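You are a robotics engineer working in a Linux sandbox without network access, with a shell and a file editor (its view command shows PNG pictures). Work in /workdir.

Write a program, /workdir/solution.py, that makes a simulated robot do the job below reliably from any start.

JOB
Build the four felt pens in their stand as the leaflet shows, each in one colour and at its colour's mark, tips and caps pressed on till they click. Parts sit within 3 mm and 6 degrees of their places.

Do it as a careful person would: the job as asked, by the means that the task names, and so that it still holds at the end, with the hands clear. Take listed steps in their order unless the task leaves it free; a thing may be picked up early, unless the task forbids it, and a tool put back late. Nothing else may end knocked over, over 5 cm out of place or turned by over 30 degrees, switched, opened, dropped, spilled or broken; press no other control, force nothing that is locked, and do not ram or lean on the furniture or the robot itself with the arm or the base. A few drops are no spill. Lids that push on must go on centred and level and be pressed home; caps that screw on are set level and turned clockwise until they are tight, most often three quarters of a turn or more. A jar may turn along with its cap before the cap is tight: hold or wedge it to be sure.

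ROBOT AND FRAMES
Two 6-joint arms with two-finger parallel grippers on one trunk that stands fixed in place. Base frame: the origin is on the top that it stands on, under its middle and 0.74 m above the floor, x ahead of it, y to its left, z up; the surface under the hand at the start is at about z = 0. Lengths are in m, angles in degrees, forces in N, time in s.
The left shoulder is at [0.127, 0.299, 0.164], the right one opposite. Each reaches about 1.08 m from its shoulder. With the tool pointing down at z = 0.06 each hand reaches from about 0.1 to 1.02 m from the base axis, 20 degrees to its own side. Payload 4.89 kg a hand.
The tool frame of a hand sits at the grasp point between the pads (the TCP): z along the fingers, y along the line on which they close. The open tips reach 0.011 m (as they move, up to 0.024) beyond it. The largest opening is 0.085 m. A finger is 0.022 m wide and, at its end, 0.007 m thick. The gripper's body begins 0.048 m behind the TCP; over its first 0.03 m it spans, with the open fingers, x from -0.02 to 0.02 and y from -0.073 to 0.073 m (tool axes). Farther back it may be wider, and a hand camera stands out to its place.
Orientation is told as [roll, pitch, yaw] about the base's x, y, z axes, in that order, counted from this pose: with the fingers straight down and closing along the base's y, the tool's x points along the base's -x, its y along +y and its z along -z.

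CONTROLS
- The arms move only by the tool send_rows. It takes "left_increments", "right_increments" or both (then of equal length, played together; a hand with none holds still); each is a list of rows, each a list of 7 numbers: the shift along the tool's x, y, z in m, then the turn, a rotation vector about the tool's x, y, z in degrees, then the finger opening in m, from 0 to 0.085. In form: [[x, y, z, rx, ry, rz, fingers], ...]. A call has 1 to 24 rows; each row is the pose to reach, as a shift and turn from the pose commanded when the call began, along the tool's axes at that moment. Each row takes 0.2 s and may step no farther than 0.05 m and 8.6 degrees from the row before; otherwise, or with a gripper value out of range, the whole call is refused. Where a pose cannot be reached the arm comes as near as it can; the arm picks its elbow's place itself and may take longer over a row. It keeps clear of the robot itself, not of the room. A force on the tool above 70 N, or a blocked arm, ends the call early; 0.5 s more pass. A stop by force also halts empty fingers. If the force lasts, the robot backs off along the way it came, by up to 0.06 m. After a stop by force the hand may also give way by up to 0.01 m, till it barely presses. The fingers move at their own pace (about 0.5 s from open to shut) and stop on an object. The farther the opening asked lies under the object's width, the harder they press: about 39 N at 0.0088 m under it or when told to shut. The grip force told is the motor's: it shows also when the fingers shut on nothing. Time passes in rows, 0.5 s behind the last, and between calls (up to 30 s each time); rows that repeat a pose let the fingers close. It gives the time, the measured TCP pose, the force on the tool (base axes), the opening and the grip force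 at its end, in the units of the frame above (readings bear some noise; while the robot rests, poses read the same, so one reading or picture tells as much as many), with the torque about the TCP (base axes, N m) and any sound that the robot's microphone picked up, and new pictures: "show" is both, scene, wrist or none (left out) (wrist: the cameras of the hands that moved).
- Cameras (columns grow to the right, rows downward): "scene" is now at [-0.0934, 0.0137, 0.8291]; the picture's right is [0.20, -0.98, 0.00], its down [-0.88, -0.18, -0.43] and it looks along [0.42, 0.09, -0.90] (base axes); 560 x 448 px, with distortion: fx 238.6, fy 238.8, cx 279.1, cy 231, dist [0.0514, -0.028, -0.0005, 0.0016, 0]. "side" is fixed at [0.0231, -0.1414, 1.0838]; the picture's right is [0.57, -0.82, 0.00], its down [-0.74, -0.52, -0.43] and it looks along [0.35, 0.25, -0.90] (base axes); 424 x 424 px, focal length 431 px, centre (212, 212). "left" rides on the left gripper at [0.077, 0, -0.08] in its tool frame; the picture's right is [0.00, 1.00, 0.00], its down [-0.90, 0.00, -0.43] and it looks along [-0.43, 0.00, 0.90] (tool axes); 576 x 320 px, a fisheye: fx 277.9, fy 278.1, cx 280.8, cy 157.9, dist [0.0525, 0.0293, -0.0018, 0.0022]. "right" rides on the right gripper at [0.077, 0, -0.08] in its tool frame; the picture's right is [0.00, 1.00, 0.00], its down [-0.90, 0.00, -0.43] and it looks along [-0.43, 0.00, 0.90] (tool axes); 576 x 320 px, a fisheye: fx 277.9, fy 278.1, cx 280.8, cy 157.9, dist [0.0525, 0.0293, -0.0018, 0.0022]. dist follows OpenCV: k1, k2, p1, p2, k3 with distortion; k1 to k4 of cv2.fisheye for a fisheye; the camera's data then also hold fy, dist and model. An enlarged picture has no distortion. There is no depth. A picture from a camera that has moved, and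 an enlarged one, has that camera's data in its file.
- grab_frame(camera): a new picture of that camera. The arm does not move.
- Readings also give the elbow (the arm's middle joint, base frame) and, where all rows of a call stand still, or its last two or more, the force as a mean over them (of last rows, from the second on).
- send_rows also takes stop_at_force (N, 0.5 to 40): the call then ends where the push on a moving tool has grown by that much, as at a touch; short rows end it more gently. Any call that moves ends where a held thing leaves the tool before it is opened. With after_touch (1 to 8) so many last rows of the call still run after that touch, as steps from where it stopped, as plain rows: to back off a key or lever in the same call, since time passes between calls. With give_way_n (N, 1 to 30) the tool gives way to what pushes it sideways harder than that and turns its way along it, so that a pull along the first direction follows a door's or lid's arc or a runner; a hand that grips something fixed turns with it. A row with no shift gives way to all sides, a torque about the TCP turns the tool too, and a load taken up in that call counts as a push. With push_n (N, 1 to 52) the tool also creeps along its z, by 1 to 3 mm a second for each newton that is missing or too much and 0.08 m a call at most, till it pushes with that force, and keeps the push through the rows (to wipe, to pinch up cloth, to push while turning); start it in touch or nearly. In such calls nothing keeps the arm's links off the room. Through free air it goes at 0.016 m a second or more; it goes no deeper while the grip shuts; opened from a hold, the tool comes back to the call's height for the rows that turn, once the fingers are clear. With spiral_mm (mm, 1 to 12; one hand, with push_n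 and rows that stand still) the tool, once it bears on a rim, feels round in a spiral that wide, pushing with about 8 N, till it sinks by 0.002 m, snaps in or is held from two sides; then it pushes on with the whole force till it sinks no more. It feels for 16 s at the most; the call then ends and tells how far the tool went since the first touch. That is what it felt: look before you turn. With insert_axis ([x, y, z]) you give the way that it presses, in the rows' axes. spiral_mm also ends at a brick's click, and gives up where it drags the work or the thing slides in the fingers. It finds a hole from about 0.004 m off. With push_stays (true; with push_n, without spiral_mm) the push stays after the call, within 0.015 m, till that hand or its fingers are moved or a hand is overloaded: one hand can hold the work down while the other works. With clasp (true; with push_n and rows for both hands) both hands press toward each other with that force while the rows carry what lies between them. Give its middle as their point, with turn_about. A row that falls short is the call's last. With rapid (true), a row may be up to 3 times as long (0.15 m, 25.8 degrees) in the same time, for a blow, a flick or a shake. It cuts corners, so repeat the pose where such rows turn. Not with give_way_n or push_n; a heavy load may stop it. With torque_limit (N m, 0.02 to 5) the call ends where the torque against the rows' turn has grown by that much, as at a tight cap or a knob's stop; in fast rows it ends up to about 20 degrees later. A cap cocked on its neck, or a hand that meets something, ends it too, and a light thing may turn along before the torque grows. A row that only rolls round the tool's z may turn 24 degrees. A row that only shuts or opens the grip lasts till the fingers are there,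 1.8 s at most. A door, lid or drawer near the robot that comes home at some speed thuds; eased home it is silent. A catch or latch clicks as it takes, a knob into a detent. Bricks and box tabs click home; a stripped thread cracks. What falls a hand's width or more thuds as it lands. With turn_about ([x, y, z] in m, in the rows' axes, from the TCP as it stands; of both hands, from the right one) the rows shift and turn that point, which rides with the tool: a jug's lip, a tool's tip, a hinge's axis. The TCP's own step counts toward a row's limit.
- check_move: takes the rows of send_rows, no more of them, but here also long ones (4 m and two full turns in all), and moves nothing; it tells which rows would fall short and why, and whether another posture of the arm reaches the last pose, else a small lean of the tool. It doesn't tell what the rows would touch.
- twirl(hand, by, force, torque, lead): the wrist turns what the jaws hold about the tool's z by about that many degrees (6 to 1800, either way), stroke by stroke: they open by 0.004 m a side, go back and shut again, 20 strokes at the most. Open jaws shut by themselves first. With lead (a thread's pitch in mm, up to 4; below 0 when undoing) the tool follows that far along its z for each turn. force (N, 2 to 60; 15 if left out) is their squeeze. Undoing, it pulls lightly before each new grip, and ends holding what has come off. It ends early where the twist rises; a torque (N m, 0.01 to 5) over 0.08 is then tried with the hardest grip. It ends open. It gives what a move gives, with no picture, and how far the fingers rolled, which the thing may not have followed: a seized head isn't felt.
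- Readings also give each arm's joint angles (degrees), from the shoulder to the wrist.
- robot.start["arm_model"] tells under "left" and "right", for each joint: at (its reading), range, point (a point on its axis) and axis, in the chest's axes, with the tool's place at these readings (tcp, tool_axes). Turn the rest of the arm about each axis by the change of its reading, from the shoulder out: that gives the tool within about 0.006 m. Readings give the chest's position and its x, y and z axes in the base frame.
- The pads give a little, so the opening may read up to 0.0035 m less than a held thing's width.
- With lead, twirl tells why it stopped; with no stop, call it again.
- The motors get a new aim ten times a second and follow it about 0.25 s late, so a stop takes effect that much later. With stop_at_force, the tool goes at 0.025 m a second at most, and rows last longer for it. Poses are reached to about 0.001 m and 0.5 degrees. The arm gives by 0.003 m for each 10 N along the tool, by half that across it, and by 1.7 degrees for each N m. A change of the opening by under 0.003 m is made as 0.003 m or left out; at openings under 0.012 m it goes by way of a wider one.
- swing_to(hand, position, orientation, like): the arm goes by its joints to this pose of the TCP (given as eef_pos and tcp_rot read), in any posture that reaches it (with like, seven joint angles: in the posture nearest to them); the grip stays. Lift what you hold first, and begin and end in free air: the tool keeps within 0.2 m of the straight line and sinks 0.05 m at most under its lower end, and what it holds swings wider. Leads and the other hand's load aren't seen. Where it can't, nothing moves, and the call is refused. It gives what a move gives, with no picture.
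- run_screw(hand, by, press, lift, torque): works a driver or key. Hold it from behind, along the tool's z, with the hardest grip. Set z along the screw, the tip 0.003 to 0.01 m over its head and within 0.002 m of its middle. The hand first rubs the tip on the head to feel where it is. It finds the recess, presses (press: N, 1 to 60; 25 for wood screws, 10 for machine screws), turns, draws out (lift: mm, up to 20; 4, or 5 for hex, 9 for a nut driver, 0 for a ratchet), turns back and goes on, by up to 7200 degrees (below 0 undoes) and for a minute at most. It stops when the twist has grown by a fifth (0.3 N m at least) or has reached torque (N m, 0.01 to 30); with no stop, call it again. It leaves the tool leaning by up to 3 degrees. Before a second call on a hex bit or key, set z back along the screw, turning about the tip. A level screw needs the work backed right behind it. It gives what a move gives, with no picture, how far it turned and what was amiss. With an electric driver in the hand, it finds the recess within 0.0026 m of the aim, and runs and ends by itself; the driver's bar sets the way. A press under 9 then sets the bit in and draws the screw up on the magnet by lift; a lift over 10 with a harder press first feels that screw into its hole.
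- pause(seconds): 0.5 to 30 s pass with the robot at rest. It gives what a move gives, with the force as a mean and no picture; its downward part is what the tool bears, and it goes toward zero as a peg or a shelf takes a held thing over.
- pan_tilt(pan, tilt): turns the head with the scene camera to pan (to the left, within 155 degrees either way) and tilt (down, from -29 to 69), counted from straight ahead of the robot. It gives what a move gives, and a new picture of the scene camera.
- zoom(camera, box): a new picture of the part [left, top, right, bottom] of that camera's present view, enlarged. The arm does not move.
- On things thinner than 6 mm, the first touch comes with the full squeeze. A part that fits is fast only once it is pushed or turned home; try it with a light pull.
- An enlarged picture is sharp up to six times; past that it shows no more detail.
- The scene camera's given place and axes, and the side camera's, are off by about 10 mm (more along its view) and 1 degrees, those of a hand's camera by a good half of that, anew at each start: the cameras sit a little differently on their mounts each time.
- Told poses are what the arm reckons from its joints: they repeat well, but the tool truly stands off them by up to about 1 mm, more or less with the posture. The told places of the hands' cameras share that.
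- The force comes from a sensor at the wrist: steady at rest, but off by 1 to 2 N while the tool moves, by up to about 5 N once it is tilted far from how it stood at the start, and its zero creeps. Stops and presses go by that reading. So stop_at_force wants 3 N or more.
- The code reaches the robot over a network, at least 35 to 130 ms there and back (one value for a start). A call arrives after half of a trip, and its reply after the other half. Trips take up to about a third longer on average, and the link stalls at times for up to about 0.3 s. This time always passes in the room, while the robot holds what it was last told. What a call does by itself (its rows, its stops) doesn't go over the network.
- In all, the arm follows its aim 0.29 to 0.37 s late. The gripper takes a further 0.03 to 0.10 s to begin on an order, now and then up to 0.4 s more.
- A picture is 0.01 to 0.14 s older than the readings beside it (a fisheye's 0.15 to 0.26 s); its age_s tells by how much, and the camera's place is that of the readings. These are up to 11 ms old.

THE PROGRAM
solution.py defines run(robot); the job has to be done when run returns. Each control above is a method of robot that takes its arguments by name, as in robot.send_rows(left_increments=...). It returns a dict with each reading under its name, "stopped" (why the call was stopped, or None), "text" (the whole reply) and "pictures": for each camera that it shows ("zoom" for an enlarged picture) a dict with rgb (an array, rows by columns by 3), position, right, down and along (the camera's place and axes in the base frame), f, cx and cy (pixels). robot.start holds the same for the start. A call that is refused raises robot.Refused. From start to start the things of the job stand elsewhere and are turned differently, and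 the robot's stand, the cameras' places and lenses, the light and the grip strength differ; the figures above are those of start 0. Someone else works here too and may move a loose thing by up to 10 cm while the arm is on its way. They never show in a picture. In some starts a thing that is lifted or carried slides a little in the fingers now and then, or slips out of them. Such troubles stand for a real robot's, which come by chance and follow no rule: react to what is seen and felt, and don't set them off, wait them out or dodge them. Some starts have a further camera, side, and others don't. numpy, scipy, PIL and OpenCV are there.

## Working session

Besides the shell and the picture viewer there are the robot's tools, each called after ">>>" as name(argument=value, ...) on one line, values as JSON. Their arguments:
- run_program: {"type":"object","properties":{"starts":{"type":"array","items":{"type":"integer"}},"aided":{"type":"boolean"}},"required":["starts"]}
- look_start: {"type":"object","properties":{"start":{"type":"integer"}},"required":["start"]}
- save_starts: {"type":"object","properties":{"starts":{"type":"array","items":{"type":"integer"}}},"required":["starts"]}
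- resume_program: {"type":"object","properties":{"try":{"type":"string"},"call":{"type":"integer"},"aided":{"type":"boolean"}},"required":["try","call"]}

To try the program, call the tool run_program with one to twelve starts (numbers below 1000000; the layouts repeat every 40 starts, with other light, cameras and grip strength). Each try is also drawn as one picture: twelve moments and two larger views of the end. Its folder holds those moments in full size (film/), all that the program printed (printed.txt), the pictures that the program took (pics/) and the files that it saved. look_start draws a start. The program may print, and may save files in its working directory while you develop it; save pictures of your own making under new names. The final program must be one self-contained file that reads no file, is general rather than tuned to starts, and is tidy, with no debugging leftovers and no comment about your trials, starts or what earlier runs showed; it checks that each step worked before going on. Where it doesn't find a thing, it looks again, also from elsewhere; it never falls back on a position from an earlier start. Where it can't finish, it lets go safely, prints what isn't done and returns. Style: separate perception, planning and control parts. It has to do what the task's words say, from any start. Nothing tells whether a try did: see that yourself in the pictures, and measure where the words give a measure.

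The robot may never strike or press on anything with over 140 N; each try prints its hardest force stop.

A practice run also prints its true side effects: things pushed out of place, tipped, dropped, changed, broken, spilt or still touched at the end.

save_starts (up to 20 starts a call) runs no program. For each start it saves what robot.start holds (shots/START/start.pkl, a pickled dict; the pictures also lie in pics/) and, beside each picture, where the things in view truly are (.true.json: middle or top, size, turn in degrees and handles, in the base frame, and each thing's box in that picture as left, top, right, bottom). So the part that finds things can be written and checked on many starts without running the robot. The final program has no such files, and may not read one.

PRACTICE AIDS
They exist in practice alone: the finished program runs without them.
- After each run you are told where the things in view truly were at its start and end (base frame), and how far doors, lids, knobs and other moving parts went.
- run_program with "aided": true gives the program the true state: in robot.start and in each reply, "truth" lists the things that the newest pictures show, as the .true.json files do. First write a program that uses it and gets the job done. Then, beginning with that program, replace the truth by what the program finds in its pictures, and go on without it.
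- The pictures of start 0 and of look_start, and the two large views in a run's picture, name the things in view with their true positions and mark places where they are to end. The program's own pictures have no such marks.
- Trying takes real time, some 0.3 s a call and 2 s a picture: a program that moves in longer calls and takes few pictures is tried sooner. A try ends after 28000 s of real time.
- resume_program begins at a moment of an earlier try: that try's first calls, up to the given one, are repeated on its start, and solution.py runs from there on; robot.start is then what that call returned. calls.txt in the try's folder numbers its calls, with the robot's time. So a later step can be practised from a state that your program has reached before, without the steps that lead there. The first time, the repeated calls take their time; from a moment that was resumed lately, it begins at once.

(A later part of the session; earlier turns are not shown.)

```bash
cd /workdir && ls && wc -l src/* && cat build.sh
```

```text
build.sh
dbg
dev.py
ed.py
exp
lg.sh
mont.py
pics
py.sh
runs
shots
solution.py
src
start0
   164 src/10_geometry.py
   332 src/20_kit.py
   129 src/25_robot.py
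   636 src/30_perception.py
   469 src/40_planning.py
   167 src/50_control.py
   536 src/60_job.py
  2433 total
#!/bin/sh
# build.sh [final]: joins src/*.py (plus the debug hooks unless "final") into solution.py
cd /workdir
if [ "$1" = final ]; then cat src/*.py > solution.py; else cat src/*.py dbg/debug.py $1 > solution.py; fi
python -c "import ast;ast.parse(open('solution.py').read())" && python solution.py && wc -l solution.py
```

```bash
cd /workdir && cat src/10_geometry.py src/20_kit.py src/25_robot.py
```

```text
"""Builds four felt pens in their stand: all barrels, then ink cores, tips and caps.

The file has five parts: geometry, the model of the kit and the robot, perception, planning
and control; the job at the end ties them together. Lengths are in m, angles in radians.
"""
import itertools
from dataclasses import dataclass, replace
from functools import cached_property, lru_cache

import cv2
import numpy as np
from scipy.optimize import least_squares, linear_sum_assignment
from scipy.spatial.transform import Rotation

# ======================================================================================
# Geometry
# ======================================================================================

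MM = 0.001
DEG = np.pi / 180
UP = np.array([0.0, 0.0, 1.0])


def norm(vectors):
    return np.sqrt(np.einsum("...i,...i", vectors, vectors))


def unit(vectors):
    vectors = np.asarray(vectors, float)
    return vectors / (norm(vectors)[..., None] + 1e-12)


def heading(angle):
    """The level direction at this angle from x."""
    return np.stack([np.cos(angle), np.sin(angle), np.zeros_like(angle)], axis=-1)


def bearing(vector):
    return np.arctan2(vector[1], vector[0])


def wrap(angle):
    return (angle + np.pi) % (2 * np.pi) - np.pi


def angle_between(a, b):
    return np.arctan2(norm(np.cross(a, b)), np.dot(a, b))


def ramp(values, zero, one):
    return np.clip((values - zero) / (one - zero), 0, 1)


def turn(rotation_vector):
    return cv2.Rodrigues(np.asarray(rotation_vector, float))[0]


def turn_vector(rotation):
    return Rotation.from_matrix(rotation).as_rotvec()


def swing(a, b):
    """The least rotation that takes direction a to direction b."""
    axis = np.cross(a, b)
    if norm(axis) < 1e-9:
        axis = np.cross(a, np.eye(3)[np.argmin(np.abs(a))])
    return turn(unit(axis) * angle_between(a, b))


def pose(rotation, position):
    frame = np.eye(4)
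    frame[:3, :3], frame[:3, 3] = rotation, position
    return frame


def inverse(frame):
    return pose(frame[:3, :3].T, -frame[:3, 3] @ frame[:3, :3])


def apply(frame, points):
    return np.asarray(points) @ frame[:3, :3].T + frame[:3, 3]


def local(frame, points):
    return (np.asarray(points) - frame[:3, 3]) @ frame[:3, :3]


def shifted(frame, shift):
    return pose(frame[:3, :3], frame[:3, 3] + shift)


def turned(frame, rotation, pivot):
    return pose(rotation @ frame[:3, :3], pivot + rotation @ (frame[:3, 3] - pivot))


def around(point, radius):
    """Six points that mark a ball."""
    return point + radius * np.vstack([np.eye(3), -np.eye(3)])


def moved(thing, frame):
    """A thing whose frame is given within another frame, as seen from outside that one."""
    return replace(thing, frame=frame @ thing.frame)


class Box:
    """A solid between two corners given in a frame."""

    def __init__(self, frame, corner, opposite):
        self.frame = frame
        self.low, self.high = np.minimum(corner, opposite), np.maximum(corner, opposite)
        self.centre = apply(frame, (self.low + self.high) / 2)
        self.extent = norm(self.high - self.low) / 2

    def distance(self, points):
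        inner = local(self.frame, points)
        excess = np.maximum(self.low - inner, inner - self.high)
        return norm(np.maximum(excess, 0)) + np.minimum(excess.max(-1), 0)

    def hides(self, eye, points):
        start = local(self.frame, eye)
        way = local(self.frame, points) - start + 1e-12
        crossings = np.array([(self.low - start) / way, (self.high - start) / way])
        enter, leave = crossings.min(0).max(-1), crossings.max(0).min(-1)
        return (enter < leave) & (leave > 0) & (enter < 0.998)

    def skin(self, spacing):
        """Points that cover the surface."""
        ticks = [np.linspace(a, b, int(np.ceil((b - a) / spacing)) + 1)
                 for a, b in zip(self.low, self.high)]
        grid = np.stack(np.meshgrid(*ticks), -1).reshape(-1, 3)
        return apply(self.frame, grid[((grid == self.low) | (grid == self.high)).any(1)])


class Rod:
    """A solid cylinder between two points."""

    def __init__(self, start, end, radius):
        start, end = np.asarray(start, float), np.asarray(end, float)
        self.centre, self.axis = (start + end) / 2, unit(end - start)
        self.half, self.radius = norm(end - start) / 2, radius
        self.extent = np.hypot(self.half, radius)

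    def distance(self, points):
        offsets = points - self.centre
        along = offsets @ self.axis
        beside = norm(offsets - along[..., None] * self.axis) - self.radius
        beyond = np.abs(along) - self.half
        outside = np.hypot(np.maximum(beside, 0), np.maximum(beyond, 0))
        return outside + np.minimum(np.maximum(beside, beyond), 0)

    def hides(self, eye, points):
        nearest = norm(self.centre - eye) + np.linspace(-self.extent, self.extent, 15)
        depths = np.minimum(nearest, norm(points - eye)[:, None] - MM)
        probes = eye + unit(points - eye)[:, None] * depths[..., None]
        return self.distance(probes).min(1) < -0.3 * MM

    def spine(self, spacing):
        """Points along the axis: balls of the rod's radius about them stand for the rod."""
        reach = max(self.half - self.radius / 2, 0)
        steps = np.linspace(-reach, reach, int(2 * reach / spacing) + 2)
        return self.centre + steps[:, None] * self.axis


# ======================================================================================
# Model of the kit
# ======================================================================================

COLOURS = ("red", "green", "blue", "black")
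OUTLINE_STEP = 1.2 * MM


class Shape:
    """A round part, measured in mm from its foot, the end that points down in the pen.

    profile: (height, radius) of its corners; waist: the stretch that fingers can hold;
    grip: where the pads should begin, and may begin at the lowest, when it is fitted;
    seat: its foot's height in the pen; sunk: how deep it stands in its holder; bands: white
    stretches; mouth: (height, radius) of its bore; clip: how far its clip stands out, and
    between which heights.
    """

    def __init__(self, name, profile, waist, grip, seat, sunk=0, bands=(), mouth=(0, 0),
                 clip=(0, 0, 0)):
        self.name = name
        self.heights, self.radii = np.array([(0, 0), *profile, (profile[-1][0], 0)]).T * MM
        self.length, self.radius = self.heights[-1], self.radii.max()
        self.waist, self.grip = np.array(waist) * MM, np.array(grip) * MM
        self.seat, self.sunk = seat * MM, sunk * MM
        self.clip, *self.clip_span = np.array(clip) * MM
        self.bands = np.reshape(bands, (-1, 2)) * MM
        self.mouth = np.array(mouth) * MM

    def radius_at(self, heights):
        return np.interp(heights, self.heights[1:-1], self.radii[1:-1], left=0, right=0)

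    def is_white(self, height):
        return any(low - MM < height < high + MM for low, high in self.bands)

    @cached_property
    def surface(self):
        """Points and normals spread over the coloured surface."""
        around = heading(np.linspace(0, 2 * np.pi, 16, endpoint=False))
        points, normals = [], []
        for k, (rise, swell) in enumerate(zip(np.diff(self.heights), np.diff(self.radii))):
            count = int(np.hypot(rise, swell) / (2.5 * MM)) + 1
            for share in (np.arange(count) + 0.5) / count:
                height, radius = self.heights[k] + share * rise, self.radii[k] + share * swell
                bore = height == self.mouth[0] and radius < 1.05 * self.mouth[1]
                if not (bore or self.is_white(height)):
                    points.append(radius * around + height * UP)
                    normals.append(unit(rise * around - swell * UP))
        return np.vstack(points), np.vstack(normals)

    def outline(self, eye):
        """Points and tangents of the edges seen from an eye, all in the part's own frame.

        The flanks along a clip are left out, as it may stand out on either side.
        """
        far, toward = np.hypot(eye[0], eye[1]) + 1e-9, bearing(eye)
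        rises, swells = np.diff(self.heights), np.diff(self.radii)
        points, tangents = [], []

        def faces(k, angles):
            return (rises[k] * (far * np.cos(angles) - self.radii[k])
                    > swells[k] * (eye[2] - self.heights[k]))

        def add_ring(height, radius, seen):
            angles = np.linspace(-np.pi, np.pi, int(6.3 * radius / OUTLINE_STEP) + 6, False)
            angles = angles[seen(angles)] + toward
            points.append(radius * heading(angles) + height * UP)
            tangents.append(heading(angles + np.pi / 2))

        for k, (rise, swell) in enumerate(zip(rises, swells)):
            height, radius = self.heights[k], self.radii[k]
            if k > 0:
                add_ring(height, radius, lambda a: faces(k - 1, a) != faces(k, a))
            cosine = (radius + swell * (eye[2] - height) / max(rise, 1e-9)) / far
            if abs(cosine) < 1:
                count = int(np.hypot(rise, swell) / OUTLINE_STEP) + 1
                shares = (np.arange(count) + 0.5) / count
                shares = shares[np.searchsorted(self.clip_span, height + shares * rise) != 1]
                for out in heading(toward + np.arccos(cosine) * np.array([-1, 1])):
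                    flank = swell * out + rise * UP
                    points.append(radius * out + height * UP + shares[:, None] * flank)
                    tangents.append(np.tile(unit(flank), (len(shares), 1)))
        for height in self.bands.ravel():
            radius = self.radius_at(height)
            add_ring(height, radius, lambda a: far * np.cos(a) - radius > 0.2 * norm(eye))
        if self.mouth[1] and (eye[2] > self.mouth[0]) == (self.mouth[0] > 0):
            if abs(eye[2] - self.mouth[0]) > 0.25 * far:
                add_ring(*self.mouth, np.isfinite)
        points, tangents = np.vstack(points), np.vstack(tangents)
        probes = points + np.geomspace(0.5, 80, 14)[:, None, None] * MM * unit(eye - points)
        covered = (norm(probes[..., :2]) < self.radius_at(probes[..., 2]) - 0.05 * MM).any(0)
        return points[~covered], tangents[~covered]


BARREL_BODY = [(0, 6.7), (2, 8.5), (76, 8.5), (76, 7), (87, 7), (88, 6.2)]
TIP_HEAD = [(9, 6.7), (22, 6.7), (31, 2.6), (33.5, 2.4), (33.5, 1.6), (36, 1.5), (39, 0.5)]

BARREL = Shape("barrel", BARREL_BODY, waist=(2, 76), grip=(58, 46), seat=0, sunk=18,
               bands=[(65.5, 68.5)], mouth=(88, 5))
CORE = Shape("ink core", [(0, 3.1), (2, 4.4), (67, 4.4), (69, 3.1)], waist=(2, 67), grip=(56, 50),
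             seat=8.5, sunk=18, bands=[(28, 41)])
TIP = Shape("tip", [(0, 2.8), (1.7, 4.25), (9, 4.25)] + TIP_HEAD, waist=(9, 22), grip=(12, 11),
            seat=79, sunk=9, bands=[(31, 33.5)])
CAP = Shape("cap", [(0, 9.4), (46, 9.4), (49, 8.4), (50, 6.4)], waist=(0, 46), grip=(26, 11),
            seat=76, mouth=(0, 7.4), clip=(2.6, 11, 45))
TIPPED = Shape("barrel with tip", BARREL_BODY + [(79 + h, r) for h, r in TIP_HEAD], waist=(2, 76),
               grip=(58, 46), seat=0, bands=[(65.5, 68.5), (110, 112.5)])
STEPS = (BARREL, CORE, TIP, CAP)


@dataclass(frozen=True, eq=False)
class Part:
    """A round part; its frame has the origin at the foot and z along the axis."""

    shape: Shape
    colour: str
    frame: np.ndarray

    def __str__(self):
        return f"{self.colour} {self.shape.name}"

    @property
    def key(self):
        return self.shape, self.colour

    @property
    def axis(self):
        return self.frame[:3, 2]

    @property
    def middle(self):
        return self.at(self.shape.length / 2)

    @property
    def top(self):
        return self.at(self.shape.length)

    @property
    def upright(self):
        return abs(self.axis[2]) > 0.95

    @property
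    def alike(self):
        """The ways round in which it can be taken; both ends of an ink core are the same."""
        reverse = replace(self, frame=pose(self.frame[:3, :3] * [1, -1, -1], self.top))
        return [self, reverse] if self.shape is CORE else [self]

    def overlaps(self, other):
        spine = np.array([self.at(share * self.shape.length) for share in (0.15, 0.4, 0.6, 0.8)])
        return any(solid.distance(spine).min() < 0 for solid in other.solids)

    def is_under(self, point):
        return norm((point - self.middle)[:2]) < 0.01

    def at(self, height):
        return self.frame[:3, 3] + height * self.axis

    def outline(self, eye):
        return self.shape.outline(eye)

    @cached_property
    def solids(self):
        """The part as a few cylinders."""
        shape = self.shape
        cuts = [0, shape.length]
        if shape is TIP:
            cuts = [0, *shape.waist, shape.waist[1] + 5 * MM, shape.bands[0, 0], shape.length]
        return [Rod(self.at(a), self.at(b), shape.radius_at(a + 0.2 * (b - a)) + shape.clip / 2)
                for a, b in zip(cuts, cuts[1:])]


@dataclass(frozen=True, eq=False)
class Block:
    """A wooden block; its frame has the origin under its middle and x along its length."""

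    frame: np.ndarray
    size = np.zeros(3)
    holds = ()

    @property
    def middle(self):
        return apply(self.frame, self.size[2] * UP)

    @cached_property
    def solids(self):
        return [Box(self.frame, self.size * [-0.5, -0.5, 0], self.size * [0.5, 0.5, 1])]

    @property
    def rim(self):
        return apply(self.frame, self.outline(UP)[0])

    @property
    def slots(self):
        """Each kind of part that it holds, standing in each of its places."""
        spots = apply(self.frame, np.vstack([self.row(56 * MM, y * MM) for y in (-32, 32)]))
        return [Part(shape, "", pose(np.eye(3), spot - shape.sunk * UP))
                for shape in self.holds for spot in spots]

    @classmethod
    def row(cls, pitch, y):
        """Four evenly spaced spots on the top, in the block's own frame."""
        return np.array([[(k - 1.5) * pitch, y, cls.size[2]] for k in range(4)])

    @staticmethod
    def rectangle(middle, size, counts, share):
        """Points and tangents on this share of each side of a rectangle."""
        points, tangents = [], []
        for along, sign in itertools.product((0, 1), (-1, 1)):
            offsets = np.zeros((counts[along], 3))
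            offsets[:, along] = np.linspace(-share, share, counts[along]) * size[along] / 2
            offsets[:, 1 - along] = sign * size[1 - along] / 2
            points.append(middle + offsets)
            tangents.append(np.tile(np.eye(3)[along], (counts[along], 1)))
        return np.vstack(points), np.vstack(tangents)

    def outline(self, eye):
        return self.rectangle(self.size[2] * UP, self.size, (40, 24), 0.95)

    @classmethod
    def pattern(cls, x, y):
        """Seen from above: 1 where there is bare wood, -1 where there must be none."""
        outside = np.maximum(np.abs(x) - cls.size[0] / 2, np.abs(y) - cls.size[1] / 2)
        return np.where(outside < 0, 1.0, -1.0 * (outside < 12 * MM))


class Rack(Block):
    """Holds the barrels and ink cores."""

    size = np.array([230, 130, 22]) * MM
    holds = (BARREL, CORE)


class Board(Block):
    """Has a row of holes for the tips and a row of pegs for the caps."""

    size = np.array([230, 130, 16]) * MM
    holds = (TIP, CAP)

    @property
    def holes(self):
        return apply(self.frame, self.row(56 * MM, -32 * MM))

    @property
    def pegs(self):
        return apply(self.frame, self.row(56 * MM, 32 * MM))

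    @cached_property
    def solids(self):
        slab = Box(self.frame, self.size * [-0.5, -0.5, 0], self.size * [0.5, 0.5, 1])
        return [slab] + [Rod(peg, peg + 10.5 * MM * UP, 6.6 * MM) for peg in self.pegs]


class Stand(Block):
    """Has a row of holes, each with a coloured mark on its -y side."""

    size = np.array([212, 76, 30]) * MM
    pitch, hole_y, hole_radius, hole_depth = 52 * MM, 8 * MM, 9 * MM, 26 * MM
    mark_y, mark_size = -24 * MM, np.array([34, 14.2]) * MM

    @property
    def holes(self):
        return apply(self.frame, self.row(self.pitch, self.hole_y))

    @property
    def marks(self):
        return apply(self.frame, self.row(self.pitch, self.mark_y))

    @property
    def slots(self):
        return [self.seated(BARREL, "", hole) for hole in range(4)]

    @property
    def prints(self):
        """The space in which its coloured marks could be mistaken for parts."""
        half = np.array([self.size[0] / 2, 8 * MM, 12 * MM])
        middles = np.array([[0, self.mark_y, self.size[2]], [0, -self.size[1] / 2 + 4 * MM, 0.015]])
        return [Box(self.frame, middle - half, middle + half) for middle in middles]

    def seated(self, shape, colour, hole):
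        """A part as it sits in the finished pen in a hole."""
        foot = self.holes[hole] + (shape.seat - self.hole_depth) * UP
        return Part(shape, colour, pose(np.eye(3), foot))

    def outline(self, eye):
        angles = np.linspace(0, 2 * np.pi, 20, endpoint=False)
        edges = [(hole + self.hole_radius * heading(angles), heading(angles + np.pi / 2))
                 for hole in self.row(self.pitch, self.hole_y)]
        edges += [self.rectangle(mark, self.mark_size, (10, 6), 0.55)
                  for mark in self.row(self.pitch, self.mark_y)]
        edges.append(self.rectangle(self.size[2] * UP, self.size, (24, 10), 0.95))
        return tuple(np.vstack(half) for half in zip(*edges))

    @classmethod
    def pattern(cls, x, y):
        beside = np.abs(np.abs(np.abs(x) - cls.pitch) - cls.pitch / 2)
        mark = (beside < cls.mark_size[0] / 2) & (np.abs(y - cls.mark_y) < cls.mark_size[1] / 2)
        hole = np.hypot(beside, y - cls.hole_y) < cls.hole_radius
        return np.where(mark | hole, -3.0, super().pattern(x, y))


def ground_height(points, blocks, margin=0.0):
    """The height of the table or block under each point; blocks count as wider by `margin`."""
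    flat = np.reshape(points, (-1, 3))
    height = np.zeros(len(flat))
    for block in blocks:
        x, y = np.abs(block.frame[:3, :2].T @ flat.T + inverse(block.frame)[:2, 3:]) - margin
        over = (x < block.size[0] / 2) & (y < block.size[1] / 2)
        height = np.maximum(height, over * block.size[2])
    return height.reshape(np.shape(points)[:-1])


@dataclass(frozen=True, eq=False)
class Leaflet:
    """The propped-up sheet; its frame has the origin mid its lower edge and x to its back."""

    frame: np.ndarray
    width, slant, lean = 0.42, 0.33, 36 * DEG

    @cached_property
    def solids(self):
        sheet = self.frame @ pose(turn([0, self.lean, 0]), np.zeros(3))
        return [Box(sheet, [-0.005, -self.width / 2 - 0.02, 0],
                    [0.2, self.width / 2 + 0.02, self.slant])]

    @classmethod
    def pattern(cls, x, y):
        """Seen from above: 1 along its lower edge, -1 on the table before and beside that."""
        outside = np.maximum(-x - 5 * MM, np.abs(y) - cls.width / 2)
        table = (outside < 20 * MM) * (1 + 8 * (x > -5 * MM))
        return np.where(outside < 0, 1.0, -table) * (x < 0)


# ======================================================================================
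# Model of the robot
# ======================================================================================

FINGERS_DOWN = np.diag([-1.0, 1.0, -1.0])
WIDE_OPEN = 85 * MM
PAD_HALF_WIDTH = 11 * MM
CAMERA_PLACE = np.array([77, 0, -80]) * MM
CAMERA_GAZE = 12 * DEG  # from the tool's z to the middle of what the fingers leave in view
NEAREST_WALLS = np.array([0.6, 0.64])  # the walls ahead and to the left are at least this far


def fixtures(walls):
    """The head's mast on its foot, the walls ahead and to the left, and the shelf ahead."""
    x, y = walls
    mast = [([-0.15, -0.025, 0], [0.015, 0.025, 1]), ([-0.15, -0.06, 0.7], [-0.01, 0.06, 1]),
            ([-0.04, -0.028, 0.08], [0.075, 0.028, 0.108])]
    room = [([x, -2, 0], [1, 2, 1]), ([-1, y, 0], [1, 2, 1]), ([x - 0.42, -2, 0.645], [1, 2, 1])]
    return [Rod(0 * UP, 0.08 * UP, 0.049)] + [Box(np.eye(4), *corners) for corners in mast + room]


def fingertip(opening):
    """How far the fingers reach beyond the TCP."""
    return (24.2 - 13 * ramp(opening, 12 * MM, WIDE_OPEN) ** 2.2) * MM


def finger_boxes(frame, opening):
    """The pads and their backs, then the links behind them."""
    inner, tip = opening / 2 / MM, fingertip(opening) / MM
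    sections = [(11, inner, inner + 7, tip, -14), (11, inner + 7, inner + 13.5, tip - 6.5, -14),
                (14, inner + 2, inner + 22, -4, -14), (18, inner, inner + 32, -14, -32),
                (20, 0, min(inner + 45, 75), -32, -48)]
    return [Box(frame, *np.array([[-x, sign * near, front], [x, sign * far, back]]) * MM)
            for x, near, far, front, back in sections for sign in (-1, 1)]


@lru_cache(maxsize=None)
def hand_skin(opening):
    """Points on the hand in the tool's frame, each with the room it needs around it."""
    fingers = finger_boxes(np.eye(4), opening)
    body = [Box(np.eye(4), np.array(low) * MM, np.array(high) * MM) for low, high in (
        ([-20, -73, -100], [20, 73, -48]), ([-56, -25, -120], [-30, 25, -82]),
        ([65, -22, -117], [100, 22, -82]), ([30, -22, -120], [65, 22, -100]))]
    sections = (fingers[:4], 3.7, 0), (fingers[4:], 9, 3), (body, 13, 6)
    groups = [(box.skin(spacing * MM), room * MM)
              for boxes, spacing, room in sections for box in boxes]
    groups.append((Rod(-0.1 * UP, -0.2 * UP, 0.038).spine(0.02), 0.045))
    return (np.vstack([points for points, _ in groups]),
            np.concatenate([np.full(len(points), room) for points, room in groups]))


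class Posture:
    """How an arm stands, by six numbers that change as smoothly as its joints do.

    They are: the azimuth of the arm's plane, the wrist's reach in it, the TCP's height, the
    tool's pitch in that plane, its splay out of it and its roll.
    """

    UPPER_ARM, FOREARM, WRIST_LINK, HAND, OFFSET = 0.425, 0.392, 0.1, 0.242, 0.134

    def __init__(self, base, values):
        self.base, self.values = base, values
        azimuth, self.reach, height, self.pitch, self.splay, self.roll = values
        self.out, across = heading(azimuth), heading(azimuth + np.pi / 2)
        self.inward = -np.sign(base[1]) * across
        self.link = np.cos(self.pitch) * self.out + np.sin(self.pitch) * UP
        z = np.cos(self.splay) * np.cross(across, self.link) + np.sin(self.splay) * across
        x = -turn(self.roll * z) @ self.link
        self.wrist = base + self.reach * self.out + self.OFFSET * self.inward
        self.wrist[2] = height - self.HAND * z[2]
        self.frame = pose(np.c_[x, np.cross(z, x), z], self.wrist + self.HAND * z)
        self.cuff = self.wrist - self.WRIST_LINK * self.link - self.OFFSET * self.inward
        self.span = norm(self.cuff - base)

    @classmethod
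    def holding(cls, base, frame):
        x, z = frame[:3, 0], frame[:3, 2]
        wrist = frame[:3, 3] - cls.HAND * z - base
        reach = np.sqrt(max(norm(wrist[:2]) ** 2 - cls.OFFSET ** 2, 0))
        azimuth = bearing(wrist) + np.sign(base[1]) * np.arctan2(cls.OFFSET, reach)
        across = heading(azimuth + np.pi / 2)
        link = unit(np.cross(z, across))
        return cls(base, np.array([azimuth, reach, frame[2, 3],
                                   np.arctan2(z @ heading(azimuth), -z[2]), np.arcsin(z @ across),
                                   np.arctan2(np.cross(x, link) @ z, -x @ link)]))

    @cached_property
    def upper_rods(self):
        """The column, shoulder, upper arm and forearm."""
        line = unit(self.cuff - self.base)
        along = (self.UPPER_ARM ** 2 - self.FOREARM ** 2 + self.span ** 2) / (2 * self.span)
        above = np.cross(line, np.cross(UP, self.out))
        elbow = self.base + along * line + np.sqrt(max(self.UPPER_ARM ** 2 - along ** 2, 0)) * above
        beside = self.OFFSET * self.inward
        return [Rod(self.base * [1, 1, 0], self.base + 0.06 * UP, 0.075),
                Rod(self.base, self.base + 0.2 * self.inward, 0.06),
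                Rod(self.base + beside, elbow + beside, 0.05), Rod(elbow, self.cuff, 0.04)]

    @cached_property
    def wrist_rods(self):
        return [Rod(self.cuff - 0.055 * self.inward, self.cuff + self.OFFSET * self.inward, 0.04),
                Rod(self.wrist - 0.155 * self.link, self.wrist, 0.04),
                Rod(*apply(self.frame, [-0.3 * UP, -0.1 * UP]), 0.04)]

    @cached_property
    def wrist_points(self):
        return np.vstack([rod.spine(0.025) for rod in self.wrist_rods])

    @cached_property
    def ease(self):
        """How far the arm is from its limits and from touching itself, roughly in m."""
        points, rooms = (values[::-5] for values in hand_skin(WIDE_OPEN))
        hand = apply(self.frame, points)
        return min(self.span - 0.155, 0.805 - self.span, self.reach - 0.118,
                   0.2 * (171 * DEG - abs(self.roll)), 0.2 * (65 * DEG - abs(self.splay)),
                   *((rod.distance(hand) - rooms).min() - gap
                     for rod, gap in zip(self.upper_rods, (0, 0, 0.047, 0.005))),
                   *(rod.distance(self.wrist_points).min() - 0.055 for rod in self.upper_rods[:3]))

    @property
    def solids(self):
        """The space that the other arm has to keep out of."""
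        column, *links = self.upper_rods
        hand = Rod(*apply(self.frame, [-0.13 * UP, 0.03 * UP]), 0.1)
        return [column] + [Rod(rod.centre - (rod.half + 0.02) * rod.axis,
                               rod.centre + (rod.half + 0.02) * rod.axis, rod.radius + 0.012)
                           for rod in (*links, *self.wrist_rods, hand)]
```

```bash
cd /workdir && sed -n 1,330p src/30_perception.py
```

```text
# ======================================================================================
# Perception
# ======================================================================================

TABLE_AREA = np.array([[-0.1, -0.75], [0.72, 0.85]])  # corners of the area that is mapped
MAP_CELL = 2 * MM
LEAST_TRUST, FAIR_TRUST, FULL_TRUST = 0.45, 0.65, 0.82


def camera_frame(picture):
    """Where the robot reckons that a picture was taken from."""
    axes = np.array([picture["right"], picture["down"], picture["along"]]).T
    return pose(Rotation.from_matrix(axes).as_matrix(), picture["position"])


class HandCamera:
    """A wrist camera: its fisheye lens, and how it really sits on its mount."""

    def __init__(self, picture):
        self.focal = np.array([picture["f"], picture.get("fy", picture["f"])])
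        self.centre = np.array([picture["cx"], picture["cy"]])
        self.distortion = np.array(picture.get("dist", np.zeros(4)))[:4]
        self.size = np.array(picture["rgb"].shape[1::-1])
        self.correction = np.eye(4)
        self.balance = np.ones(3, np.float32)

    def box_around(self, points):
        """The box to enlarge so as to show these points, given in the camera's axes."""
        off_axis = np.arctan2(norm(points[:, :2]), points[:, 2])[:, None]
        bent = off_axis * (1 + off_axis ** [2, 4, 6, 8] @ self.distortion[:, None])
        pixels = self.centre + self.focal * bent * unit(points[:, :2])
        middle = np.clip((pixels.min(0) + pixels.max(0)) / 2, 20, self.size - 20)
        half = np.clip(np.ptp(pixels, axis=0).max() / 2, 45, 150)
        half = np.minimum(half, np.minimum(middle, self.size - middle))
        return [int(round(value)) for value in (*(middle - half), *(middle + half))]

    def set_balance(self, views):
        """Takes the colour cast from pictures that show mostly the grey table."""
        pixels = np.vstack([view.raw[::6, ::6].reshape(-1, 3) for view in views]) + 1.0
        tints = pixels / pixels.mean(1, keepdims=True)
        usual = tints[norm(tints - np.median(tints, axis=0)) < 0.15]
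        self.balance = (1 / np.median(usual, axis=0)).astype(np.float32)

    def balanced(self, raw):
        """A picture without the cast; a channel at its limit is taken to be the brightest."""
        rgb = raw * self.balance
        return rgb + ramp(raw, 238, 250) * (rgb.max(2, keepdims=True) - rgb)


class View:
    """An enlarged picture of a hand camera; `fingers` are the solids that block its sight."""

    def __init__(self, picture, camera, fingers=()):
        self.picture, self.camera, self.fingers = picture, camera, list(fingers)
        self.raw = np.asarray(picture["rgb"], np.float32)
        self.rgb = cv2.GaussianBlur(camera.balanced(self.raw), (0, 0), 0.7)
        self.told = camera_frame(picture)
        self.frame = self.told @ camera.correction
        self.eye = self.frame[:3, 3]
        self.focal, self.centre = picture["f"], np.array([picture["cx"], picture["cy"]]) - 0.5
        self.size = np.array(self.raw.shape[1::-1])

    def project(self, points, frame=None):
        inner = local(self.frame if frame is None else frame, points)
        return self.centre + self.focal * inner[..., :2] / np.maximum(inner[..., 2:], MM)

    def rays(self, pixels):
        inner = np.c_[(pixels - self.centre) / self.focal, np.ones(len(pixels))]
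        return inner @ self.frame[:3, :3].T

    def pixel_size(self, point):
        return max(local(self.frame, point)[2], 0.02) / self.focal

    def frames(self, points, border=3):
        pixels = self.project(points)
        return ((pixels >= border) & (pixels < self.size - 1 - border)).all(-1)

    def sees(self, points, screens=()):
        seen, solids = self.frames(points), [*self.fingers, *screens]
        if solids and seen.any():
            offsets = np.array([solid.centre for solid in solids]) - self.eye
            ahead = (offsets @ unit(points - self.eye).T).max(1)
            for solid, aside in zip(solids, norm(offsets) ** 2 - ahead ** 2):
                if aside < solid.extent ** 2:
                    seen &= ~solid.hides(self.eye, points)
        return seen

    def sample(self, image, points):
        """The image's values where a two-dimensional array of points appears."""
        pixels = self.project(points).astype(np.float32)
        return cv2.remap(image, pixels, None, cv2.INTER_LINEAR, borderMode=cv2.BORDER_REPLICATE)

    @cached_property
    def likeness(self):
        """For each material, how much each pixel looks like it, from 0 to 1."""
        hue, saturation, value = cv2.split(cv2.cvtColor(self.rgb, cv2.COLOR_RGB2HSV))

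        def tinted(middle, spread, dullest=-1.0):
            off = np.abs((hue - middle + 180) % 360 - 180)
            return (ramp(off, spread + 6, spread) * ramp(saturation, dullest, dullest + 0.15)
                    * ramp(value, 15, 30))

        coloured = tinted(355, 14, 0.3) + tinted(135, 35, 0.08) + tinted(226, 18, 0.25)
        window = int(self.focal * 0.035 / max(self.eye[2], 0.1)) | 1
        dark = ramp(value / (fill_gaps(cv2.blur(value, (5, 5)), window) + 1), 0.75, 0.55)
        yellow = self.rgb[..., :2].mean(2) - self.rgb[..., 2]
        glare = ramp(self.raw[..., :2].mean(2), 232, 246)
        return {"dye": coloured, "plastic": fill_gaps(np.maximum(coloured, dark), window // 5 | 1),
                "wood": np.maximum(ramp(yellow, 12, 28) * tinted(47, 27), 0.8 * glare),
                "paper": self.rgb.min(2) / 255}

    @cached_property
    def shades(self):
        """The picture on a scale on which dark or dull-coloured things stand out as well."""
        return np.dstack([np.sqrt(self.rgb + 10), 3 * self.likeness["dye"]])


def renewed(scans):
    """Each arm's views under its camera's present calibration."""
    return {arm: [View(view.picture, view.camera, view.fingers) for view in views]
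            for arm, views in scans.items()}


def fill_gaps(image, width):
    return cv2.morphologyEx(image, cv2.MORPH_CLOSE, np.ones((width, width), np.uint8))


def find_edges(view, points, tangents, reach):
    """Looks across an outline for the picture's edges.

    Returns for each point the direction across, how far that way the edge lies and how clear
    it is, from 0 to 1.
    """
    across = unit(np.cross(points - view.eye, tangents))
    step = max(view.pixel_size(points.mean(0)) / 2, reach / 30)
    count = int(reach / step) + 4
    offsets = np.arange(-count, count + 1) * step
    lines = points[:, None] + offsets[:, None] * across[:, None]
    colours = sum(view.sample(view.rgb, lines + k * step * tangents[:, None]) for k in (-3, 0, 3))
    shades = np.sqrt(colours / 3 + 10)
    contrast, offsets = norm(shades[:, 4:] - shades[:, :-4]), offsets[3:-3]
    before, here, after = contrast[:, :-2], contrast[:, 1:-1], contrast[:, 2:]
    peaks = (here >= before) & (here > after) & (here > 0.25)
    best = np.argmax(peaks * np.sqrt(here) * np.exp(-0.7 * (offsets / reach) ** 2), axis=1)
    pick = np.arange(len(points)), best
    strength = peaks[pick] * ramp(here[pick], 0.2, 0.7)
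    slope = norm(colours[:, 4:] - colours[:, :-4])
    before, here, after = slope[:, :-2][pick], slope[:, 1:-1][pick], slope[:, 2:][pick]
    between = np.clip(0.5 * (after - before) / np.maximum(2 * here - before - after, 1e-3), -1, 1)
    return across, offsets[best] + between * step, strength


def measure_outline(thing, views, reach, screens):
    """For each view that shows a thing: rows of (point, direction across, miss, found, pixel)."""
    for view in views:
        points, tangents = thing.outline(local(thing.frame, view.eye))
        points, tangents = apply(thing.frame, points), tangents @ thing.frame[:3, :3].T
        seen = view.sees(points, screens)
        if seen.sum() >= 10:
            points, pixel = points[seen], view.pixel_size(points[seen].mean(0))
            edges = find_edges(view, points, tangents[seen], max(reach, 2 * pixel))
            yield np.column_stack([points, *edges, np.full(len(points), pixel)])


def robust_step(slopes, miss, found, pixel, span, stiffness, change):
    """The further change that best explains the misses, with little heed to stray ones."""
    step = np.zeros_like(change)
    for share in (1, 0.5, 0.3, 0.2, 0.2):
        left = (miss - slopes @ step) / np.maximum(share * span, 0.6 * pixel)
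        weighted = slopes.T * found / (1 + left ** 2) ** 2 / (1.5 * pixel) ** 2
        step = np.linalg.solve(weighted @ slopes + stiffness, weighted @ miss - stiffness @ change)
    return step


def outline_support(thing, views, screens):
    """The share of a thing's visible outline that lies on edges; each view may be a bit off."""
    borne_out = [np.zeros(1)]
    for rows in measure_outline(thing, views, 0.6 * MM, screens):
        across, (miss, found, pixel) = rows[:, 3:6], rows[:, 6:].T
        shift = robust_step(across, miss, found, pixel, 0.6 * MM, np.eye(3) / (0.3 * MM) ** 2,
                            np.zeros(3))
        borne_out.append(found * (abs(miss - across @ shift) < np.maximum(0.3 * MM, 0.9 * pixel)))
    return float(np.concatenate(borne_out).mean())


def fit_outline(thing, views, slack, reach=2 * MM, screens=(), about=None):
    """Moves a thing till its outline lies on the edges in the views.

    slack tells how far it may be off: three shifts in mm and three turns in degrees, along
    the axes of the frame `about` (else the base's axes at the thing's middle). Returns the
    moved thing and the support for it, from 0 to 1.
    """
    about = pose(np.eye(3), thing.middle) if about is None else about
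    axes, pivot, start = about[:3, :3], about[:3, 3], thing.frame
    stiffness = np.diag((np.array(slack) * np.repeat([MM, DEG], 3)) ** -2.0)
    change = np.zeros(6)
    for span in (reach, *np.geomspace(reach, 0.5 * MM, 4)):
        rows = np.vstack([np.zeros((0, 9)), *measure_outline(thing, views, span, screens)])
        if len(rows) < 20:
            return thing, 0.0
        levers, across = rows[:, :3] - pivot - axes @ change[:3], rows[:, 3:6]
        slopes = np.c_[across @ axes, np.cross(levers, across) @ axes]
        change += robust_step(slopes, *rows[:, 6:].T, span, stiffness, change)
        frame = shifted(turned(start, turn(axes @ change[3:]), pivot), axes @ change[:3])
        thing = replace(thing, frame=frame)
    return thing, outline_support(thing, views, screens)


def top_map(views, material, height):
    """What the views show of a material on a level plane: (map, seen cells, their points)."""
    rays = [(view.eye, view.rays(view.size * [[0, 0], [0, 1], [1, 0], [1, 1]])) for view in views]
    corners = np.vstack([eye + ray * eye[2] / np.maximum(-ray[:, 2:], 0.1) for eye, ray in rays])
    area = np.clip([corners.min(0)[:2], corners.max(0)[:2]], *TABLE_AREA)
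    ticks = [np.arange(low - 0.01, high + 0.01, MAP_CELL) for low, high in area.T]
    x, y = np.meshgrid(*ticks, indexing="ij")
    points = np.stack([x, y, np.full_like(x, height)], -1)
    seen = [view.frames(points) for view in views]
    total = sum(mask * view.sample(view.likeness[material], points)
                for mask, view in zip(seen, views))
    count = sum(seen)
    return (total / np.maximum(count, 1)).astype(np.float32), count > 0, points


def match_pattern(image, points, pattern, yaws, radius):
    """The best place and yaw of a pattern on a top map, as (frame, contrast)."""
    ticks = np.arange(-int(radius / MAP_CELL), int(radius / MAP_CELL) + 1) * MAP_CELL
    x, y = np.meshgrid(ticks, ticks, indexing="ij")
    best, frame = -np.inf, None
    for yaw in yaws:
        weights = pattern(x * np.cos(yaw) + y * np.sin(yaw), y * np.cos(yaw) - x * np.sin(yaw))
        plus, minus = np.maximum(weights, 0), np.maximum(-weights, 0)
        kernel = (plus / plus.sum() - minus / minus.sum()).astype(np.float32)
        scores = cv2.filter2D(image, -1, kernel, borderType=cv2.BORDER_CONSTANT)
        cell = np.unravel_index(scores.argmax(), scores.shape)
        if scores[cell] > best:
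            best, frame = scores[cell], pose(turn(yaw * UP), points[cell] * [1, 1, 0])
    return frame, float(best)


def refine_block(guess, views):
    """Fits a block to the views from several places along its length, as glare may hide an end."""
    best, to_beat = (guess, 0.0), 0.0
    for slide in np.array([0, -10, 10, -20, 20]) * MM:
        block = replace(guess, frame=shifted(guess.frame, slide * guess.frame[:3, 0]))
        for reach in (8 * MM, 3 * MM):
            block, support = fit_outline(block, views, (8, 8, 8, 0.2, 0.2, 4), reach)
        if support > to_beat:
            best, to_beat = (block, support), support + 0.03
    return best


def find_blocks(kind, views, known=()):
    """Searches the views for wooden blocks of a kind, other than the known ones."""
    wood, seen, points = top_map(views, "wood", kind.size[2])
    wood[~seen] = 0.5
    yaws = np.arange(0, 360 if kind is Stand else 180, 4) * DEG
    known = list(known)
    for _ in range(5):
        for block in known:
            wood[block.solids[0].distance(points * [1, 1, 0]) < 4 * MM] = 0
        frame, contrast = match_pattern(wood - 0.5, points, kind.pattern, yaws, 0.15)
        if contrast < 0.33:
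            return
        block = kind(frame)
        known.append(block)
        camera = min(views, key=lambda view: norm(view.eye - block.middle)).camera
        block, support = refine_block(block, [view for view in views if view.camera is camera])
        if support * np.mean(np.any([view.frames(block.rim) for view in views], axis=0)) > 0.4:
            yield block


def find_stand(views):
    return next(find_blocks(Stand, views), None)


def find_holders(views, stand):
    """The rack and the board, which look alike but for their height; None if not seen."""
    blocks = sorted(itertools.islice(find_blocks(Board, views, [stand]), 2),
                    key=lambda block: block.middle[2])
    rise, rack = Rack.size[2] - Board.size[2], None
    if len(blocks) == 2 or (blocks and blocks[0].frame[2, 3] > rise / 2):
        rack = Rack(shifted(blocks.pop().frame, -rise * UP))
    return rack, blocks[0] if blocks else None


def find_leaflet(views):
    """Finds the sheet by the step to white at its lower edge; it stands beyond the work."""
    points = top_map(views, "paper", 0.0)[2]
    edge = np.zeros(points.shape[:2], np.float32)
    for view in views:
        paper, inside = view.likeness["paper"], points + [5 * MM, 0, 0]
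        before, beyond = view.sample(paper, points), view.sample(paper, inside)
        step = ramp(beyond / (before + 0.01), 1.05, 1.2) * ramp(beyond / np.median(paper), 0.9, 1.1)
        edge = np.maximum(edge, step * (view.frames(inside) & (points[..., 0] > 0.35)))
    frame, contrast = match_pattern(edge, points, Leaflet.pattern, np.arange(-30, 31) * DEG, 0.26)
    return Leaflet(frame) if contrast > 0.3 else None


def find_walls(view):
    """How far the table reaches ahead and to the left, by the step to the brighter walls."""
    steps, strip = np.arange(0, 0.26, MAP_CELL), np.linspace(-0.18, -0.02, 30)
    walls = NEAREST_WALLS.copy()
    for axis in (0, 1):
        out, along = np.eye(3)[[axis, 1 - axis]]
        points = [*NEAREST_WALLS, 0] + steps[:, None, None] * out + strip[:, None] * along
        brightness = np.median(view.sample(view.rgb, points).sum(2), axis=1) + 1
        gains = brightness[6:] / brightness[:-6]
        walls[axis] += steps[gains.argmax()] * (gains.max() > 1.05)
    return walls


def read_marks(stand, views):
    """The number of the hole at each colour's mark."""
    spots = stand.marks[:, None] + np.linspace(-10, 10, 5)[:, None] * MM * stand.frame[:3, 0]
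    seen = sum((view.sample(view.rgb, spots) * view.frames(spots)[..., None]).sum(1)
               for view in views)
    tints = np.c_[seen / seen.sum(1, keepdims=True), np.zeros(4)]
    return dict(zip(COLOURS, linear_sum_assignment(tints.T, maximize=True)[1]))


def face_board(board, views, parts):
    """Turns the board end for end if what seemed to be its holes are its pegs."""
    def evidence(option):
        brightness = [view.sample(view.likeness["paper"], option.holes[None])[0][
            view.frames(option.holes)] for view in views]
        standing = sum(norm(spots - part.at(0)).min() < 12 * MM for part in parts
                       for shape, spots in ((CAP, option.pegs), (TIP, option.holes))
                       if part.shape is shape and part.upright)
        return standing - np.mean(np.concatenate([[0.5], *brightness]))
```

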